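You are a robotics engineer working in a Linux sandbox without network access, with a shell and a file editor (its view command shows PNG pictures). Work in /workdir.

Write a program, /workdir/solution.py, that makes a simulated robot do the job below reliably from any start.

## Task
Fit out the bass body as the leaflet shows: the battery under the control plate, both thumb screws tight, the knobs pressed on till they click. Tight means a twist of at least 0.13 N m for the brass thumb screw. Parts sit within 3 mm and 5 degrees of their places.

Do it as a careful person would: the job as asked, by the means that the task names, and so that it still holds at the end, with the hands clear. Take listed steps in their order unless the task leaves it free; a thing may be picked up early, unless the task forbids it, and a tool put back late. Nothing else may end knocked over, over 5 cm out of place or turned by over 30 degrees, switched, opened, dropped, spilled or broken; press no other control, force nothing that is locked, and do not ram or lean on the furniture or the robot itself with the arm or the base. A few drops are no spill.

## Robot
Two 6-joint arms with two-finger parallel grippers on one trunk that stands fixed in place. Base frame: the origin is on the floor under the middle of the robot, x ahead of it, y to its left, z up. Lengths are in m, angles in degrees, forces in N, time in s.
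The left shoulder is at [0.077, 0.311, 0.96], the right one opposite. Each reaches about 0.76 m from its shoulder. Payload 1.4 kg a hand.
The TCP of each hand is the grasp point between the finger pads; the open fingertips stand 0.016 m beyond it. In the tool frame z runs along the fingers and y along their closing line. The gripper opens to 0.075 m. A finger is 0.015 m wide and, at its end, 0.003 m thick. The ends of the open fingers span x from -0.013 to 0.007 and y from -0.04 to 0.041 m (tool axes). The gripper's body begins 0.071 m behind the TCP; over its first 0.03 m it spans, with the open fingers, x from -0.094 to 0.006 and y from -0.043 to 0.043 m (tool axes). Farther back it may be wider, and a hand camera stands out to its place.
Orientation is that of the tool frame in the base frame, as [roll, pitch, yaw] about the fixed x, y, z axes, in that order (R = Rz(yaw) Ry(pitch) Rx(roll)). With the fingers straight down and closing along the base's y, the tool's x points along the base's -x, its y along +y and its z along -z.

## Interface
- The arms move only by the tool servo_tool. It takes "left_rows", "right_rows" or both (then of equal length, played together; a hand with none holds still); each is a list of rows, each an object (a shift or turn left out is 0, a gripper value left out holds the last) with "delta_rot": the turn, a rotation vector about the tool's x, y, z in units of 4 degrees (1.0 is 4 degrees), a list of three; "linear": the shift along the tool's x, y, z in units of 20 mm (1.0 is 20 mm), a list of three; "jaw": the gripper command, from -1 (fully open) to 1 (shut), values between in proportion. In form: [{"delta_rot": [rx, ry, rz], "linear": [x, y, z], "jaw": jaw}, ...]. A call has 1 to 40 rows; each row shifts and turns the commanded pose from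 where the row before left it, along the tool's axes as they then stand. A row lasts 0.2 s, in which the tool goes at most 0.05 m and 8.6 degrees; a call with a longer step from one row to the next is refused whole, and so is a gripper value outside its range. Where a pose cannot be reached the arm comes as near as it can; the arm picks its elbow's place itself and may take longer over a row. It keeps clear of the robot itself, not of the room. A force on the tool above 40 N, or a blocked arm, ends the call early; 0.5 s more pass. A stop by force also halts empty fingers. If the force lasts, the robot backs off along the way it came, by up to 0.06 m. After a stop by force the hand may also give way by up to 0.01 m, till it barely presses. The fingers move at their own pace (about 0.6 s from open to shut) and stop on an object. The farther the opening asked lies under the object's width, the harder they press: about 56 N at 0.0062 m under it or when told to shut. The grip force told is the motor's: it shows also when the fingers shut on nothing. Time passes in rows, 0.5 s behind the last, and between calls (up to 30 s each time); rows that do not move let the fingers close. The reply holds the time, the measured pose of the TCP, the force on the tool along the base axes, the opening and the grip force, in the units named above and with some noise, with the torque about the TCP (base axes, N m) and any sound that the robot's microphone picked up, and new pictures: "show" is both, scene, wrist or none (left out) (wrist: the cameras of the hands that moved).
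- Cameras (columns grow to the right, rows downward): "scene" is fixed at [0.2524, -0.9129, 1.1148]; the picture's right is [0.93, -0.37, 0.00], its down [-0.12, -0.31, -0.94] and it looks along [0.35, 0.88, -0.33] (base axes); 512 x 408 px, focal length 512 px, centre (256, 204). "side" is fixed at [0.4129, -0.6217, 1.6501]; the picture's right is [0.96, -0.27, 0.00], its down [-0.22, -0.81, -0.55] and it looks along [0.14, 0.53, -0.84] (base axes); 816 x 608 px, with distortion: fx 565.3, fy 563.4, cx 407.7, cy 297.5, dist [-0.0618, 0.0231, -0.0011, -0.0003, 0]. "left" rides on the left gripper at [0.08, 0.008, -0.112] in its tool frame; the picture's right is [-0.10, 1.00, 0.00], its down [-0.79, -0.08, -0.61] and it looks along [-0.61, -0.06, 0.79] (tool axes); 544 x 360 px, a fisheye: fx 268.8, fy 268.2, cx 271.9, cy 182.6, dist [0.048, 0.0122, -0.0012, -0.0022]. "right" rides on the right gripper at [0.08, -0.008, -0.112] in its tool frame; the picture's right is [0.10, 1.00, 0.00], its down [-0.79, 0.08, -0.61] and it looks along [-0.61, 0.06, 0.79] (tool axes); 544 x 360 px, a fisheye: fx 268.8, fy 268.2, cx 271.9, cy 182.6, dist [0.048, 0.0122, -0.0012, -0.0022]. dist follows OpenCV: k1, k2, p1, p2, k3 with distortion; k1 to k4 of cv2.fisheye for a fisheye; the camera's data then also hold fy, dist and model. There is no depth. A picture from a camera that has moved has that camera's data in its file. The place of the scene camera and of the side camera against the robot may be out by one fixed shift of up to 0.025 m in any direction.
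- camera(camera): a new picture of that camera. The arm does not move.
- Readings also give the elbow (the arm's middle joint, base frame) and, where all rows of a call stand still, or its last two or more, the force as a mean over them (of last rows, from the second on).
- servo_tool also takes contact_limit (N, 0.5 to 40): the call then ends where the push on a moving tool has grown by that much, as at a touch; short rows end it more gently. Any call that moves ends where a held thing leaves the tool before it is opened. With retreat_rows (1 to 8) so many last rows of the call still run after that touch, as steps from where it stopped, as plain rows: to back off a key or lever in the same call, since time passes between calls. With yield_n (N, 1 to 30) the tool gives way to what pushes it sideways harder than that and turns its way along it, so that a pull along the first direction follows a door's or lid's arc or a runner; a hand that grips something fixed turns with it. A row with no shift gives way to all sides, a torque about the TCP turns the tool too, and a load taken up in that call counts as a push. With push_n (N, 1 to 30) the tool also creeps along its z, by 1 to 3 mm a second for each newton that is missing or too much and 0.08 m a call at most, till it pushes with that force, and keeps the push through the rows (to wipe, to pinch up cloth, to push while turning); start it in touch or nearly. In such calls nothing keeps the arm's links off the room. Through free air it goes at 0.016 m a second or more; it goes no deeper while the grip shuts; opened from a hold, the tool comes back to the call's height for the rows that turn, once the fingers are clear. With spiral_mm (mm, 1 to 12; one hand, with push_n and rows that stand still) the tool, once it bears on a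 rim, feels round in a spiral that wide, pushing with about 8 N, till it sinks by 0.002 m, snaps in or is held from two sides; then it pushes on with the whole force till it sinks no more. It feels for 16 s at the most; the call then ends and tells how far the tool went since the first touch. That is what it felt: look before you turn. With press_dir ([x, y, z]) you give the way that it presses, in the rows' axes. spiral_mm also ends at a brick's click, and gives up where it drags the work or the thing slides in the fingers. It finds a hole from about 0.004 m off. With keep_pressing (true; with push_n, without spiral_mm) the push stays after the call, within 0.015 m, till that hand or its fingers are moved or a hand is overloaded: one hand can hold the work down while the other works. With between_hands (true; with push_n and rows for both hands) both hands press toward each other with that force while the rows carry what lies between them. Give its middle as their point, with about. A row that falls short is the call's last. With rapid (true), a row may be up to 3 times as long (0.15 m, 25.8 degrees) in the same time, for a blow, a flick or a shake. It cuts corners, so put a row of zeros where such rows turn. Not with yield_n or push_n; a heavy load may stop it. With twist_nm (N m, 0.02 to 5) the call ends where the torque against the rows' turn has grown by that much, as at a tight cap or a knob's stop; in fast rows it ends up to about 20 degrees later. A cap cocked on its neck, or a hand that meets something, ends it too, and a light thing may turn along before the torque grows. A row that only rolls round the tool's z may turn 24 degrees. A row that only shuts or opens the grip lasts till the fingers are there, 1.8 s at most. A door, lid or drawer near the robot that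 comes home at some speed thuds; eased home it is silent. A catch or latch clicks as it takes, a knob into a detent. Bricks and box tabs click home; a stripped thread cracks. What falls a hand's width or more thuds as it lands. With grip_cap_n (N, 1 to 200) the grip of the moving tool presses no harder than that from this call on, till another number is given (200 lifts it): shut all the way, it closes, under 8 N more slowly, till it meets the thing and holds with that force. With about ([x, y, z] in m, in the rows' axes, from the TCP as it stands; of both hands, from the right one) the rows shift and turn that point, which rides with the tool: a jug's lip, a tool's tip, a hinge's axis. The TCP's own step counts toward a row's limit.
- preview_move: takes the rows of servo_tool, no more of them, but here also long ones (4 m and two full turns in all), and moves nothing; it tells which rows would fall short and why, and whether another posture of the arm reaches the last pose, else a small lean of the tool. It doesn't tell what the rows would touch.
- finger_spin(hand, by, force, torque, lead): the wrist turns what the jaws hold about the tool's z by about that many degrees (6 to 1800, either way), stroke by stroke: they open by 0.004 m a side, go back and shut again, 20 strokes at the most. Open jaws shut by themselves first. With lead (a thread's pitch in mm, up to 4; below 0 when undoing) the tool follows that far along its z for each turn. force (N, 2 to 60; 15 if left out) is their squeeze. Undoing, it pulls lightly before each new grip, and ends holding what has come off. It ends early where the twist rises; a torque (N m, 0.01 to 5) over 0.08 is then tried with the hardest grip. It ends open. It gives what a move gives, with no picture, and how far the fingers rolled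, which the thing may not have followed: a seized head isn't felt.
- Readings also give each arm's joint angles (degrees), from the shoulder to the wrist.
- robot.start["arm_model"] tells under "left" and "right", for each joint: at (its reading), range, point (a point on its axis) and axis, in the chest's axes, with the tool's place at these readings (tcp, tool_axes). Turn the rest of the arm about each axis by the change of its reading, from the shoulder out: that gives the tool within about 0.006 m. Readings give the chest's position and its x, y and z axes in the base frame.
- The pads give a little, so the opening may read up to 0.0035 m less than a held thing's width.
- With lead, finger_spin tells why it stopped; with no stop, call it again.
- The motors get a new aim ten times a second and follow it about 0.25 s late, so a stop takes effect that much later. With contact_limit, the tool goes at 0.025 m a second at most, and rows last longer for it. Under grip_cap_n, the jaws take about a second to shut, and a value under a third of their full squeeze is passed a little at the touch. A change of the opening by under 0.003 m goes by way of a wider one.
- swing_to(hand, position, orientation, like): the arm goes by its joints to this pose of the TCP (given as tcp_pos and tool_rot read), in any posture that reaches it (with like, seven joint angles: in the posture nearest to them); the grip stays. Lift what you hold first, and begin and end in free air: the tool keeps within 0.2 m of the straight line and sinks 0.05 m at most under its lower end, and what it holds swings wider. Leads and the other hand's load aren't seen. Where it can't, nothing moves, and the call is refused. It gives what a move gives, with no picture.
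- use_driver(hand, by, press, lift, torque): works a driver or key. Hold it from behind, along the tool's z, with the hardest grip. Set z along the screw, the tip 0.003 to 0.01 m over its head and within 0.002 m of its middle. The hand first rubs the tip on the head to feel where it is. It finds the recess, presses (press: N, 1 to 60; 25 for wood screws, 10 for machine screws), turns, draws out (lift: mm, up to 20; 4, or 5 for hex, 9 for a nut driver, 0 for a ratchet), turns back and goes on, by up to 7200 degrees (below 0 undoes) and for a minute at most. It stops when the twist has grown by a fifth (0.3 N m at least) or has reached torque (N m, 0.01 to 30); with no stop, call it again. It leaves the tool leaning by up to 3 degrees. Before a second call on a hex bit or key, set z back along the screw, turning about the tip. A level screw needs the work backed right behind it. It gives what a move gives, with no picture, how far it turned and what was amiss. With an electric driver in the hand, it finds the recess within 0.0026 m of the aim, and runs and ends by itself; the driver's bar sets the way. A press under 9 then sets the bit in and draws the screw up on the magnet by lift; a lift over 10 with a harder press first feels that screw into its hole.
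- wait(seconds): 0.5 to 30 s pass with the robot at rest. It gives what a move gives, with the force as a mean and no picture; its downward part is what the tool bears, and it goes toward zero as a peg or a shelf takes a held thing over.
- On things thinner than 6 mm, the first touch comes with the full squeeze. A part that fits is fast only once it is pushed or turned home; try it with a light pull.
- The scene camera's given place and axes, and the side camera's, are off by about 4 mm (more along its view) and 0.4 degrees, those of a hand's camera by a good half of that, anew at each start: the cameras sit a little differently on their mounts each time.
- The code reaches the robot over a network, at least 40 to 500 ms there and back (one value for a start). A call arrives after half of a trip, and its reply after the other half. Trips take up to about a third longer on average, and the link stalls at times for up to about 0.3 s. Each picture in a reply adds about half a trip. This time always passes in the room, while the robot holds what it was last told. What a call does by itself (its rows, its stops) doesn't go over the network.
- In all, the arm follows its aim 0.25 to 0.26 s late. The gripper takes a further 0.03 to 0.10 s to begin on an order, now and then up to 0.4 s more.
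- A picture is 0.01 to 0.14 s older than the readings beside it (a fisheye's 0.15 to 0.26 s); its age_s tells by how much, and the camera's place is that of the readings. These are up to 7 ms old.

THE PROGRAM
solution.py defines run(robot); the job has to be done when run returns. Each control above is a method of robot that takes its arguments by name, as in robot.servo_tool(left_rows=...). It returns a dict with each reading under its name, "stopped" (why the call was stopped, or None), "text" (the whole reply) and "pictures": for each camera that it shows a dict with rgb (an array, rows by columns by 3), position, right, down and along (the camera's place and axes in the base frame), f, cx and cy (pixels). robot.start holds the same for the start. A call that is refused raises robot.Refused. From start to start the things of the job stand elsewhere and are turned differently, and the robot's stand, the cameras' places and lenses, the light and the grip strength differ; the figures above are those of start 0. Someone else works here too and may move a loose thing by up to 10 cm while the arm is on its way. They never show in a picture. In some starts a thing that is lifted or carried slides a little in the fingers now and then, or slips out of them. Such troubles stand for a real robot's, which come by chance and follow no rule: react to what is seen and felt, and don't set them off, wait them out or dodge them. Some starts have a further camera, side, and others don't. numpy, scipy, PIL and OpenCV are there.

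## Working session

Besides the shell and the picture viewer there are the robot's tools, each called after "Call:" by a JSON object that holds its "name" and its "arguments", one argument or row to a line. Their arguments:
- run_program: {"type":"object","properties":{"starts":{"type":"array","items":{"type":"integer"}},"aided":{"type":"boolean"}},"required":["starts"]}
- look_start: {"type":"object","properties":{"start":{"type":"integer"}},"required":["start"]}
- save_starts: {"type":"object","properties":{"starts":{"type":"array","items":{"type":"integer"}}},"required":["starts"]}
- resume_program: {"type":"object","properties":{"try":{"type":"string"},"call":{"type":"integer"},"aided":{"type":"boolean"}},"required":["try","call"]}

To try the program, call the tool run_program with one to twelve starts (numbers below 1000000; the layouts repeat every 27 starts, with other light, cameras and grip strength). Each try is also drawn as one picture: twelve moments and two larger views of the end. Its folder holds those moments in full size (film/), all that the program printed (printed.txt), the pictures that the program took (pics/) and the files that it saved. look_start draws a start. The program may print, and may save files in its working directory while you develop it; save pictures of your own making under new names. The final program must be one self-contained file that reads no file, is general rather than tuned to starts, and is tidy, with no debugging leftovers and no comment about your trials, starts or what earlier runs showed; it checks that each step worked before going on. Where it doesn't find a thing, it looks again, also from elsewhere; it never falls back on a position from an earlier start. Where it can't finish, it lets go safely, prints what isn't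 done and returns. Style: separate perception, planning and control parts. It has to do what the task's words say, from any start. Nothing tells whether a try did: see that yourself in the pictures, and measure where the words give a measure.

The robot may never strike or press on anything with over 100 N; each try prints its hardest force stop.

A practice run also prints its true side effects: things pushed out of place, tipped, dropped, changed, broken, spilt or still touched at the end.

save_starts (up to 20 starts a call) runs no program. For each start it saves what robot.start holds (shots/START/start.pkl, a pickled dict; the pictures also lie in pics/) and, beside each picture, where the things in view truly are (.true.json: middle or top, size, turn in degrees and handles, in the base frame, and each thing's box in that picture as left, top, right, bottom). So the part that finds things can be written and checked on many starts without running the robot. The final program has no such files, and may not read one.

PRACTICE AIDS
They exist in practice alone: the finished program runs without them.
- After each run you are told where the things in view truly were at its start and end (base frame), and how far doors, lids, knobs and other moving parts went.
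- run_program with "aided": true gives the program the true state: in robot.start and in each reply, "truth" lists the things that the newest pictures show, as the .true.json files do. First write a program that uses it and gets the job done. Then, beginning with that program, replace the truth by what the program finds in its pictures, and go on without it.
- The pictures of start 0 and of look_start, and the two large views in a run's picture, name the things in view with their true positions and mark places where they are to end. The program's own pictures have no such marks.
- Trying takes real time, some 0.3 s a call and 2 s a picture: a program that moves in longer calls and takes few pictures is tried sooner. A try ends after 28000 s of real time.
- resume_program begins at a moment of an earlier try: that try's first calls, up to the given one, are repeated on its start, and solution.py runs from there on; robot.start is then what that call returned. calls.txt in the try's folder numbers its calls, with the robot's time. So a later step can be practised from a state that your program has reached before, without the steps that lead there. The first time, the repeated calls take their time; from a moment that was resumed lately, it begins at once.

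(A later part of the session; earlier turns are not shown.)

```bash
cd /workdir; cat src/60_control.py; cat dev/x4.py; cat dev/tplan.py; cat plan.sh; cat dev/trace.py | head -80
```

```text
# ======================================================================================================
# Control: moving an arm
# ======================================================================================================

STANDSTILL = np.zeros((1, 3))       # a path that leads nowhere


class Setback(Exception):
    """A step didn't work out; it can be tried anew."""


def eased(count):
    """Shares of a way, one for each row, that start and end gently."""
    return 0.5 - 0.5 * np.cos(np.pi * np.arange(1, count + 1) / count)[:, None]


def rows_between(first, second):
    """The rows that take the commanded pose from one pose to another."""
    distance, degrees = gap_between(first, second)
    shares = np.linspace(0, 1, 2 + int(max(distance / 0.048, degrees / 8.3)))
    poses = nudge(first, shares[:, None] * twist_between(first, second))
    return [{"linear": (step[:3, 3] / 0.02).tolist(),
             "delta_rot": (Rotation.from_matrix(step[:3, :3]).as_rotvec(degrees=True) / 4).tolist()}
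            for step in invert(poses[:-1]) @ poses[1:]]


class Arm:
    """Moves one arm's tool to poses in the world.

    The soft joints come to rest off their aim, so the aim is kept beyond the goal by a twist, the trim."""

    def __init__(self, robot, world, hand):
        self.robot, self.world, self.hand, self.model = robot, world, hand, world.models[hand]
        self.joints, self.travelled, self.clicked = np.zeros(6), np.zeros(6), False
        self.part = self.hold = None        # the part between the fingers, and its pose in the tool's frame
        self.note(robot.start)
        self.take_aim()

    @property
    def pose(self):
        return self.model.true_pose(self.joints)

    @property
    def gap(self):
        return self.reply[f"{self.hand}_finger_gap"]

    @property
    def load(self):
        return Part(self.part.kind, self.hold).pieces if self.part else []

    def note(self, reply):
        joints = self.model.read_joints(read_tool(reply, self.hand))
        self.travelled = self.travelled + np.abs(joints - self.joints)
        self.reply, self.joints = reply, joints
        self.clicked |= "snap" in str(reply.get("heard"))

    def take_aim(self):
        """Makes the commanded pose, which the robot doesn't report, the present one."""
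        self.aim, self.trim = self.joints, np.zeros(6)
        if "commanded pose is now the measured one" not in self.reply["text"]:
            with contextlib.suppress(self.robot.Refused):
                self.note(self.robot.swing_to(hand=self.hand, position=self.reply[f"{self.hand}_tcp_pos"],
                                              orientation=self.reply[f"{self.hand}_tool_rot"]))

    def play(self, aims, gap=None, gap_row=0, **options):
        """Commands these joint readings, one to a row, and from one of the rows on a gap between the fingers."""
        poses = self.model.read_pose(np.vstack([self.aim, aims]))
        rows = [row for pair in zip(poses, poses[1:]) for row in rows_between(*pair)]
        if gap is not None:
            rows[gap_row]["jaw"] = float(1 - 2 * min(gap / FULL_GAP, 1))
        for first in range(0, len(rows), 40):
            self.note(self.robot.servo_tool(**{f"{self.hand}_rows": rows[first:first + 40]}, **options))
            stopped = self.reply["stopped"]
            if stopped or "out of reach" in self.reply["text"]:
                self.take_aim()
                self.world.doubt_fixtures()
                raise Setback(stopped or "the arm fell short of a pose")
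        self.aim = aims[-1]

    def line(self, start, goal, speed):
        """The aims along a straight line from an aim to a pose."""
        origin = self.model.true_pose(start)
        twist = twist_between(origin, goal)
        count = int(1.5 + max(norm(twist[:3]) / (0.2 * speed), norm(twist[3:]) / 0.07))
        return self.model.joints_for(nudge(origin, eased(count) * twist))

    def swing(self, start, goal):
        """The aims between two aims, with all joints turning evenly."""
        poses = self.model.read_pose(np.linspace(start, goal, 11))
        distance, degrees = 10 * np.max([gap_between(*pair) for pair in zip(poses, poses[1:])], 0)
        return start + eased(int(1.5 + max(distance / 0.028, degrees / 4.8, 18 * np.sqrt(distance)))) * (goal - start)

    def travel(self, goal, gap=None):
        """Goes up, across over all obstacles, and down to a pose.  The fingers move only once they are up."""
        over_start, over_goal = Planner(self.world).route(self.hand, self.pose, goal, self.load)
        up = self.line(self.aim, over_start, 0.08)
        across = self.swing(up[-1], self.model.joints_for(over_goal))
        self.play(np.vstack([up, across, self.line(across[-1], goal, 0.06)]), gap, len(up))
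        self.trim = np.clip(0.7 * twist_between(self.pose, goal), -0.01, 0.01)

    def move(self, goal, speed=0.04):
        """Goes straight to a pose, and returns the twist that is still missing."""
        self.play(self.line(self.aim, nudge(goal, self.trim), speed))
        return twist_between(self.pose, goal)

    def follow(self, poses):
        self.play(self.model.joints_for(shift(*self.trim[:3]) @ poses))

    def press(self, goal, force, path=STANDSTILL):
        """Exerts a force at a pose, and on a path of shifts from it.  Simply aiming beyond what the tool touches would
        push it aslant, since the joints give unequally."""
        poses = nudge(goal, self.trim + np.pad(path, ((0, 0), (0, 3))))
        aims = self.model.pressing(self.model.joints_for(poses), force)
        self.play(np.vstack([self.aim + eased(5) * (aims[0] - self.aim), aims[1:]]))

    def descend(self, goal, height, aside, above=1.5 * MM, rounds=2):
        """Comes down to a pose from a height over it, and returns the twist that is still missing.  It goes by steps
        and trims the aim after each, since the joints' friction then keeps its sign; and anew if it ends too far
        aside or above."""
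        for again in range(rounds):
            if again:
                self.move(raised(goal, height + 6 * MM))
            for share in (0.7, 0.42, 0.2, 0.0):
                missing = self.move(raised(goal, share * height))
                if missing[2] < -8 * MM:
                    break
                if share:
                    self.trim = np.clip(self.trim + 0.7 * missing, -0.015, 0.015)
            missing = twist_between(self.pose, goal)
            if norm(missing[:2]) < aside and abs(missing[2]) < above:
                break
        return missing

    def stay(self, gap=None, **options):
        self.play(np.tile(self.aim, (2, 1)), gap, **options)

    def look(self):
        self.stay(show="wrist")
        self.world.calibration.note_travel(self.hand, self.travelled)
        self.travelled = np.zeros(6)
        return self.world.take_in(self.hand, self.reply["pictures"][self.hand], self.joints, self.gap, self.load)
LIMIT=2100
L=START%27
SAB={11:'abc',24:'abc',12:'def',19:'def',25:'gh',26:'gh'}.get(L,'')
TODO={k for c,k in zip('abcdefgh',KINDS) if c in SAB}
_ins=Worker.insert; _off=Pecks.offsets; _wi=Pecks.went_in; FIRST=[L==7]
def xins(self,transfer):
    kind=self.part.kind
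    if kind in TODO:
        TODO.remove(kind); say('SABOTAGE'); a=np.radians(START*47+KINDS.index(kind)*100)
        Pecks.offsets=lambda s:iter([np.array([np.cos(a),np.sin(a),0])*(10 if kind in (KNOB,PLATE) else 7)*MM]); Pecks.went_in=lambda s,o,m:True
    elif kind is SCREW and FIRST[0]:
        FIRST[0]=False; Pecks.offsets=lambda s:(o+np.array([2.4,2.4,0])*MM for o in _off(s)); Pecks.went_in=lambda s,o,m:_wi(s,o*.3,m)
    try: return _ins(self,transfer)
    finally: Pecks.offsets,Pecks.went_in=_off,_wi
Worker.insert=xins
Worker.tighten=lambda s,p:None
def one(j,kind,choose=None):
    W=j.world
    for n in range(6):
        j.search(kind)
        if choose and n==0:
            keep=min(W.loose(kind),key=lambda p:norm(p.pose[:2,3]-choose)); W.parts=[p for p in W.parts if p.kind is not kind or p is keep]
        try:
            j.fit_one(kind); print(kind.name,'fitted'); return
        except Setback as s: print(kind.name,s); j.let_go()
def xrun(j):
    if 'a' not in SAB: j.survey('right')
    if 'a' in SAB or L in (8,20): j.survey('left')
    if L==8: one(j,LONG_PICKUP); one(j,THUMB_REST); return
    if L==7: one(j,PLATE); one(j,SCREW,(.40,-.415)); return
    if L==20: one(j,PLATE); one(j,KNOB,(.18,-.2)); return
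    if 'g' in SAB: one(j,PLATE)
    for c,k in zip('abcdefgh',KINDS):
        if c in SAB: one(j,k)
Job.run=xrun
from fing import *; import sys,time; sys.path.insert(0,'..'); from tr import truth
cv2.setNumThreads(1)
NAME={'saddle':SADDLE,'cream':CREAM_PICKUP,'long':LONG_PICKUP,'rest':THUMB_REST,'battery':BATTERY,'plate':PLATE,'screw':SCREW,'knob':KNOB}
def world(n):
    W=World(pickle.load(open(f'../shots/{n}/start.pkl','rb'))); T=truth(n); b=[t for t in T if 'body' in t['name']][0]
    B=level_pose(*b['centre'],b['yaw'])@shift(*-BODY_MIDDLE); W.body.place[:]=*B[:2,3],b['yaw']; W.body.found=True; W.middle=np.r_[b['centre'][:2],TABLE]
    for h,o in (('left',(-.054,.282)),('right',(-.053,-.299))): W.trays[h].place[:2]=np.add(b['centre'][:2],o); W.trays[h].found=True
    W.bare=(W.MAP.mask([W.middle+TABLE_TOP*.93])>0)&~(W.MAP.mask([apply(t.pose,t.outside) for t in W.trays.values()])>0)
    for t in T:
        for k in NAME:
            if k in t['name']: W.parts.append(Part(NAME[k],level_pose(*t['centre'],t['yaw'])@turn(Y,t['tilt'] if k=='screw' else 0)))
    return W
def desc(W,h,T):
    m=W.models[h]; J=m.rough_joints(T); return 'r%.2f t%d j6:%d m%d'%(norm((T-m.foot)[:2,3]),(180-tilt_of(T))*np.sign(-T[2,0]),J[5],m.margin(J))
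if __name__=='__main__':
  for n in eval(sys.argv[1]):
    W=world(n); t0=time.time(); out=[]; W.body.place[:2]+=pull_needed(W)*W.body.pose[:2,0]
    for kind in KINDS:
        while W.loose(kind):
            s=[]; seat=next_seat(W,kind); part=sorted(W.loose(kind),key=lambda p:-norm((p.pose-W.models[kind.side].foot)[:2,3]))[W.free_seats(kind).index(seat)]
            for k in range(5):
                P=Planner(W,part); tr=P.transfer(part,seat)
                if not tr:
                    can=np.isfinite(P.grasp_costs(kind,part.pose,PICK_SPARE).min()); d=(part.pose-W.models[kind.side].foot)[:3,3]*(1,1,0)
                    s.append('NOSEAT' if can else 'NOGRASP r%.3f'%norm(d))
                    if can: break
                    if (dr:=P.drag(part,kind.side)): s.append('drag %s %s'%(desc(W,dr.hand,dr.tool),np.round(dr.way[:2]*1000))); part.pose=shift(*dr.way)@part.pose; continue
                    pl=P.pinch(part,kind.side); s.append('pinch '+(desc(W,pl.hand,part.pose@pl.grasp)+' slope%d g%d > '%(np.degrees((part.pose@pl.grasp)[2,1]),pl.width*1000+9)+desc(W,pl.hand,pl.target@pl.grasp) if pl else 'NONE'))
                    if pl: part.pose=pl.target; continue
                    part.pose=shift(*(unit(d)*.06*np.sign(.4-norm(d))))@part.pose@turn(Z,40); continue
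                s.append('%s %.1f [%s > %s]'%(tr.hand[0],P.cost,desc(W,tr.hand,part.pose@tr.grasp),desc(W,tr.hand,tr.target@tr.grasp)) if len(sys.argv)>2 else '%s%.0f'%(tr.hand[0],P.cost)); part.pose=tr.target
                if tr.seat is not None: break
            part.seat=seat; part.pose=W.seat_pose(kind,part.seat)
            if len(s)>1 or not tr or P.cost>5 or len(sys.argv)>2: out.append([k for k in NAME if NAME[k] is kind][0]+str(seat)+':'+','.join(s))
    print(n,'%.0fs'%(time.time()-t0),(' ' if len(sys.argv)<3 else '\n').join(out),flush=True)
cd /workdir; python build.py - && cd dev && export OMP_NUM_THREADS=1 OPENBLAS_NUM_THREADS=1 && (python tplan.py 'range(0,12)' > /tmp/a.txt 2>&1 & python tplan.py 'range(12,27)' > /tmp/b.txt 2>&1; wait; cat /tmp/a.txt /tmp/b.txt | grep -E "${1:-.}" | head -c 6000)
cv2.setNumThreads(1)
NAME={'saddle':SADDLE,'cream':CREAM_PICKUP,'long':LONG_PICKUP,'rest':THUMB_REST,'battery':BATTERY,'plate':PLATE,'screw':SCREW,'knob':KNOB}
SHORT={v:k for k,v in NAME.items()}; CUR={}
_print=print
def print(*a,**k):
    if not k: say('PRINT',*a)
    if k or 'fitted' not in str(a[0]) or 'All' in str(a[0]): _print(*a,**k)
def after(owner,name):
    def deco(f):
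        old=getattr(owner,name) if owner else globals()[name]
        def new(*a,**k):
            r=old(*a,**k)
            try: f(r,*a,**k)
            except Exception: say('TRACEERR',traceback.format_exc()[-300:])
            return r
        setattr(owner,name,new) if owner else globals().__setitem__(name,new)
    return deco
def before(owner,name):
    def deco(f):
        old=getattr(owner,name)
        def new(*a,**k): f(*a,**k); return old(*a,**k)
        setattr(owner,name,new)
    return deco
def true(kind,pose):
    a=CUR.get('arm'); T=(a.reply.get('truth') or []) if a else []; W=CUR['W']
    for t in T:
        if 'body' in t['name']: CUR['body']=t['centre']
    c=[t for t in T if SHORT[kind] in t['name']]
    if not c or 'body' not in CUR: return ''
    off=(apply(W.body.pose,BODY_MIDDLE)-CUR['body'])*(1,1,0); t=min(c,key=lambda t:norm(t['centre']+off-pose[:3,3]))
    return 'TRUE %s yaw%+d tilt%d z%.3f'%((t['centre']+off-pose[:3,3])*1000,wrap(t['yaw']-yaw_of(pose),kind.period or 360),t['tilt'],t['centre'][2])
def pdesc(p): return '%s(%d,%d,%d y%d t%d s%.2f)'%(SHORT[p.kind],*(p.pose[:3,3]*1000),yaw_of(p.pose),tilt_of(p.pose),p.score)
def tdesc(a,T): J=a.model.rough_joints(T); return 'r%.2f t%d j6:%d m%d'%(a.model.span(T[:3,3]),round((180-tilt_of(T))*np.sign(-T[2,0])),J[5],a.model.margin(J))
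@before(Calibration,'update')
def _(c,*a,**k): CUR['sup']=''; CUR['pl']=c.state[-9:].copy()
@after(Calibration,'correct')
def _(r,*a,**k): CUR['sup']+=' '.join('%d/%d'%(x.sum(),len(x)) for x in r.values())+' | '
@after(Calibration,'update')
def _(r,c,*a,**k):
    d=(c.state[-9:]-CUR['pl'])*np.tile([1000,1000,2],3)
    if abs(d).max()>3: CUR['sup']+='MOVED %s'%d
@after(Arm,'look')
def _(v,a):
    CUR['arm']=a; CUR['W']=W=a.world; say('look',a.hand[0],CUR.get('sup'))
    with open('views.pk','ab') as f: pickle.dump(dict(n=REC.n,hand=a.hand,pose=v.pose,state=W.calibration.state.copy(),root=np.float32(W.calibration.root),found=[x.found for x in W.calibration.fixtures],parts=[(SHORT[p.kind],p.pose,p.score,p.seat) for p in W.parts],held=a.part and (SHORT[a.part.kind],a.hold),tool=a.pose,bare=np.packbits(W.bare),mishaps=W.mishaps),f)
@after(Job,'survey')
def _(r,j,h): say('SURVEY',h,r,j.world.body.place*(1000,1000,1),j.world.trays[h].place*(1000,1000,1),*map(pdesc,[p for p in j.world.parts if p.kind.side==h]))
@before(Job,'inspect')
def _(j,p): say('== inspect',pdesc(p))
@after(Job,'inspect')
def _(r,j,p): say('found',pdesc(r),true(r.kind,r.pose))
@before(Worker,'pick')
def _(a,p,t): say('PICK',SHORT[p.kind],a.hand[0],'seat',t.seat,'pinch'*t.pinch,'w%d'%(t.width*1000),tdesc(a,p.pose@t.grasp),'>',tdesc(a,t.target@t.grasp),apply(t.grasp,FINGERTIPS)*1000,t.target[:3,3]*1000)
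@before(Worker,'push')
def _(a,p): say('PUSH',a.hand[0],tdesc(a,p.tool),p.way*1000)
@after(Worker,'push')
def _(r,a,p): say('gone',r*1000)
@after(Worker,'pick')
def _(r,a,p,t): say('gripped %.1f'%(a.gap*1000),a.reply[a.hand+'_grip_force'])
@before(World,'confirm')
def _(W,p,v): CUR['pose']=p.pose
@after(World,'confirm')
def _(r,W,p,v): say('confirm',r,np.round(likeness(p.kind,p.pose,v),2).tolist(),mmdeg(twist_between(CUR['pose'],p.pose)),true(p.kind,p.pose))
@after(Arm,'descend')
def _(r,a,*x,**k): say(' descend',-mmdeg(r)[:3],'trim',mmdeg(a.trim)[:3])
@after(Arm,'move')
def _(r,a,goal,speed=.04):
    if speed<.03: say(' push',-mmdeg(r)[:3],a.reply[a.hand+'_wrist_force'],'gap%.1f'%(a.gap*1000))
_ta=Worker.twists_along
def _tw(a,p):
    L=[]
    try:
        for t in _ta(a,p): L.append(int(t*100)); yield t
    finally: say(' stroke',len(p),'z%.1f'%((a.pose[2,3]-p[-1][2,3])*1000),'gap%.1f'%(a.gap*1000),*L)
Worker.twists_along=_tw
@before(Worker,'lift_off')
def _(a): CUR['z']=a.pose[2,3]; CUR['g']=a.gap
@after(Worker,'lift_off')
def _(r,a): say(' lift',r,'%.1f gap %.1f>%.1f'%((a.pose[2,3]-CUR['z'])*1000,CUR['g']*1000,a.gap*1000))
@after(None,'better_fit')
```

```bash
cd /workdir; ls runs | grep 022; for s in $(ls runs | grep 022 | sed 's/.*start//'); do if [ $((s%27)) = 20 ]; then echo == $s; N=2500 W=170 ./tt 022 $s 'knob|PICK|PUSH|PRINT|!|lift'; fi; done
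```

```text
022_start116
022_start143
022_start38
022_start39
022_start46
022_start47
022_start51
022_start52
022_start53
022_start61
022_start74
022_start88
== 47
23 SURVEY right None [324.2 96.7 -1.8] [384.8 -196.8 0.1] battery(482,-349,728 y-178 t0 s1.01) knob(410,-362,729 y0 t0 s0.73) rest(588,-107,727 y4 t0 s0.93) screw(395,-14
48 PICK plate r seat 0 w6 r0.51 t-6 j6:93 m16 > r0.40 t-6 j6:47 m37 [0. 0. 13.5] [304. 14.4 765. ]
57 lift True 11.9 gap 4.7>4.7
70 PRINT control plate fitted
70 == inspect knob(170,-206,729 y0 t0 s0.75)
75 fit knob 0.92/1.00 [0.1 0. -0. -0.1 0.2 -0.1] 0.92/1.00 [0.1 0.1 0.7 0.2 2.2 -0.6] TRUE [1.1 -0.8 -0.2] yaw+152 tilt0 z0.729
75 found knob(176,-206,729 y-1 t0 s0.81) TRUE [1.1 -0.8 -0.2] yaw+152 tilt0 z0.729
75 PICK knob r seat None pinch w37 r0.17 t-35 j6:-12 m41 > r0.46 t-34 j6:-82 m25 [12.5 4.9 8.1] [504. -420. 729.5]
83 lift False 21.6 gap 0.2>0.2
84 PRINT knob the fingers didn't get hold of it
84 == inspect knob(415,-362,729 y0 t0 s0.73)
89 fit knob 0.95/1.00 [0. 0. -0. 0. 0.1 -0.2] 0.90/1.00 [0.7 0. -0.6 2.3 1.2 -0.1] TRUE [0.5 -1.2 -1. ] yaw-38 tilt0 z0.729
89 found knob(414,-361,729 y-2 t0 s0.73) TRUE [0.5 -1.2 -1. ] yaw-38 tilt0 z0.729
89 PICK knob r seat 0 w20 r0.36 t0 j6:94 m23 > r0.42 t0 j6:-94 m23 [0. 0. 3.] [341.6 13. 776. ]
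103 lift True 19.2 gap 18.1>18.1
114 ! servo_tool {'heard': 'snap'}
117 PRINT knob fitted
117 PRINT NOT DONE: 4 x saddle, 2 x cream pickup, 1 x long pickup, 1 x thumb rest, 1 x battery, 2 x thumb screw, 2 x knob
== 74
23 SURVEY right None [324.2 97.3 -1.7] [385.1 -196.1 0.2] battery(482,-348,728 y-177 t0 s0.96) knob(410,-361,729 y0 t0 s0.73) rest(588,-105,727 y4 t0 s0.99) screw(395,-14
48 PICK plate r seat 0 w6 r0.52 t-6 j6:94 m16 > r0.40 t-6 j6:47 m37 [0. 0. 13.5] [304.1 14.9 765. ]
62 lift True 14.0 gap 4.7>4.7
70 ! servo_tool {'stopped': 'stopped in row 1 (right hand): the held thing left the tool; the commanded pose is now the measured one', 'stopped in row 1 (right hand)': 't
70 PRINT control plate stopped in row 1 (right hand): the held thing left the tool; the commanded pose is now the measured one
```

```bash
cd /workdir; cat tt; for r in runs/01[3-9]_start{2,3,5,9,20,21,29,30,47,48} runs/02*_start{47,48,74,32}; do [ -d $r ] && { s=${r##*start}; n=$(basename $r | cut -c1-3); N=600 W=260 ./tt $n $s '!' | grep -v -E "snap|left the tool|thud" | sed "s/^/$n $s /"; }; done 2>/dev/null | head -30; cat dev/rp.py | head -50
```

```text
#!/bin/bash
# tt RUN START [grep pattern] : compact trace
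sed -E "s/\"(left|right) joints allow[^]]*\](, )?//; s/'stops so far': '[^']*'//; s/array//; s/  */ /g; s/\[ /[/g" /workdir/runs/$1_start$2/trace.txt | grep -v '{}$' | grep -E "${3:-.}" | cut -c1-${W:-260} | head -c ${N:-6000}
014 2 225 ! servo_tool {'stopped': 'stopped in row 28 (right hand): the torque grew by the amount asked; the commanded pose is now the measured one', 'stopped in row 28 (right hand)': 'the torque grew by the amount asked; the commanded pose is now the measured one'}
014 2 239 ! servo_tool {'stopped': 'stopped in row 40 (right hand): the torque grew by the amount asked; the commanded pose is now the measured one', 'stopped in row 40 (right hand)': 'the torque grew by the amount asked; the commanded pose is now the measured one'}
014 2 423 ! servo_tool {'stopped': 'stopped in row 8 (right hand): the torque grew b
015 3 346 ! servo_tool {'left hand out of reach, approached as far as the arm can': "row 25 (row 25: the arm would meet the robot's body; short by 0.01 m and 0.0 degrees)"}
015 3 748 ! servo_tool {'stopped': 'stopped in row 5 (right hand): the force on the tool passed its limit at 40 N (the readings are from after the stop); the commanded pose is now the measured one', 'stopped in row 5 (right hand)': 'the force on the tool passed its 
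"replay helpers: Run(run,start).view(call) -> (W, view, record)"
from fing import *; import sys,os
cv2.setNumThreads(1)
NAME={'saddle':SADDLE,'cream':CREAM_PICKUP,'long':LONG_PICKUP,'rest':THUMB_REST,'battery':BATTERY,'plate':PLATE,'screw':SCREW,'knob':KNOB}
def mmdeg(t): return np.r_[t[:3]*1000,np.degrees(t[3:])]
def stream(f):
    f=open(f,'rb')
    while True:
        p=f.tell()
        try: yield p,pickle.load(f)
        except Exception: return
class Run:
    def __init__(s,run,n):
        s.d=f'/workdir/runs/{run}_start{n}/'; s.n=n
        if not os.path.exists(s.d+'idx.pk'): pickle.dump([p for p,_ in stream(s.d+'log.pk')],open(s.d+'idx.pk','wb'))
        s.idx=pickle.load(open(s.d+'idx.pk','rb')); s.f=open(s.d+'log.pk','rb'); s.V={r['n']:r for _,r in stream(s.d+'views.pk')}; s.W=World(s.call(0)[2])
    def call(s,k):
        s.f.seek(s.idx[k]); c=pickle.load(s.f)
        for p in c[2]['pictures'].values(): p['rgb']=cv2.imdecode(p['rgb'],1)
        return c
    def view(s,k):
        while k not in s.V: k-=1
        r=dict(s.V[k]); W=s.W; h=r['hand']; rep=r['rep']=s.call(k)[2]; W.calibration.state[:]=r['state']; W.calibration.root=np.float64(r['root'])
        for f,x in zip(W.calibration.fixtures,r['found']): f.found=x
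        W.parts=[Part(NAME[a],b,c,d) for a,b,c,d in r['parts']]; W.bare=np.unpackbits(r['bare']).reshape(W.MAP.shape)>0; W.mishaps=r['mishaps']; W.middle=np.r_[apply(W.body.pose,BODY_MIDDLE)[:2],TABLE]
        r['joints']=W.models[h].read_joints(read_tool(rep,h)); W.calibration.update=lambda *a:None
        v=W.take_in(h,rep['pictures'][h],r['joints'],rep[h+'_finger_gap']); del W.calibration.update
        return W,v,r
def label(im,s): return cv2.putText(np.ascontiguousarray(im),str(s),(3,14),0,.45,(0,255,255),1)
def show(v,things=(),centre=None,half=60,size=300,g=.7,mask=True):
    im=255*(v.rgb/255)**g
    if mask: im=im*(.75+.25*v.clear[...,None])
    if centre is None: k=size/544; o=np.zeros(2); im=cv2.resize(np.uint8(im),None,fx=k,fy=k,interpolation=cv2.INTER_CUBIC)
    else:
        o=np.round(v.project(centre))-half; k=size/(2*half); im=cv2.resize(cv2.getRectSubPix(np.uint8(im),(2*half,2*half),tuple(o+half-.5)),(size,size),interpolation=cv2.INTER_CUBIC)
    for i,t in enumerate(things):
        P=t if isinstance(t,np.ndarray) else np.vstack(part_lines(t[0],t[1],v.eye))
        col=t[2] if not isinstance(t,np.ndarray) and len(t)>2 else (0,255,0)
        for u in (v.project(P[:,:3])-o+.5)*k-.5: cv2.circle(im,tuple(np.int32(u*16)),12,col,-1,cv2.LINE_AA,4)
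    return im
if __name__=='__main__':   # rp.py RUN full|held start:call,call
    ims=[]
    for a in sys.argv[3:]:
        n,c=a.split(':'); R=Run(sys.argv[1],n)
        for k in map(int,c.split(',')):
            W,v,r=R.view(k); T=[(p.kind,p.pose) for p in W.parts]+[carry_contour(f.pose,f.contour(apply(invert(f.pose),v.eye))) for f in W.calibration.fixtures if f.found]
            if r['held']: T.append((NAME[r['held'][0]],r['tool']@r['held'][1],(255,0,255)))
            ims.append(label(show(v,T,size=640)[:360] if sys.argv[2]=='full' else show(v,T,apply(r['tool'],(0,0,.02)),80,440),f'{n}:{r["n"]}'))
    wr('a',grid(ims,3 if sys.argv[2]=='full' else 4))
```

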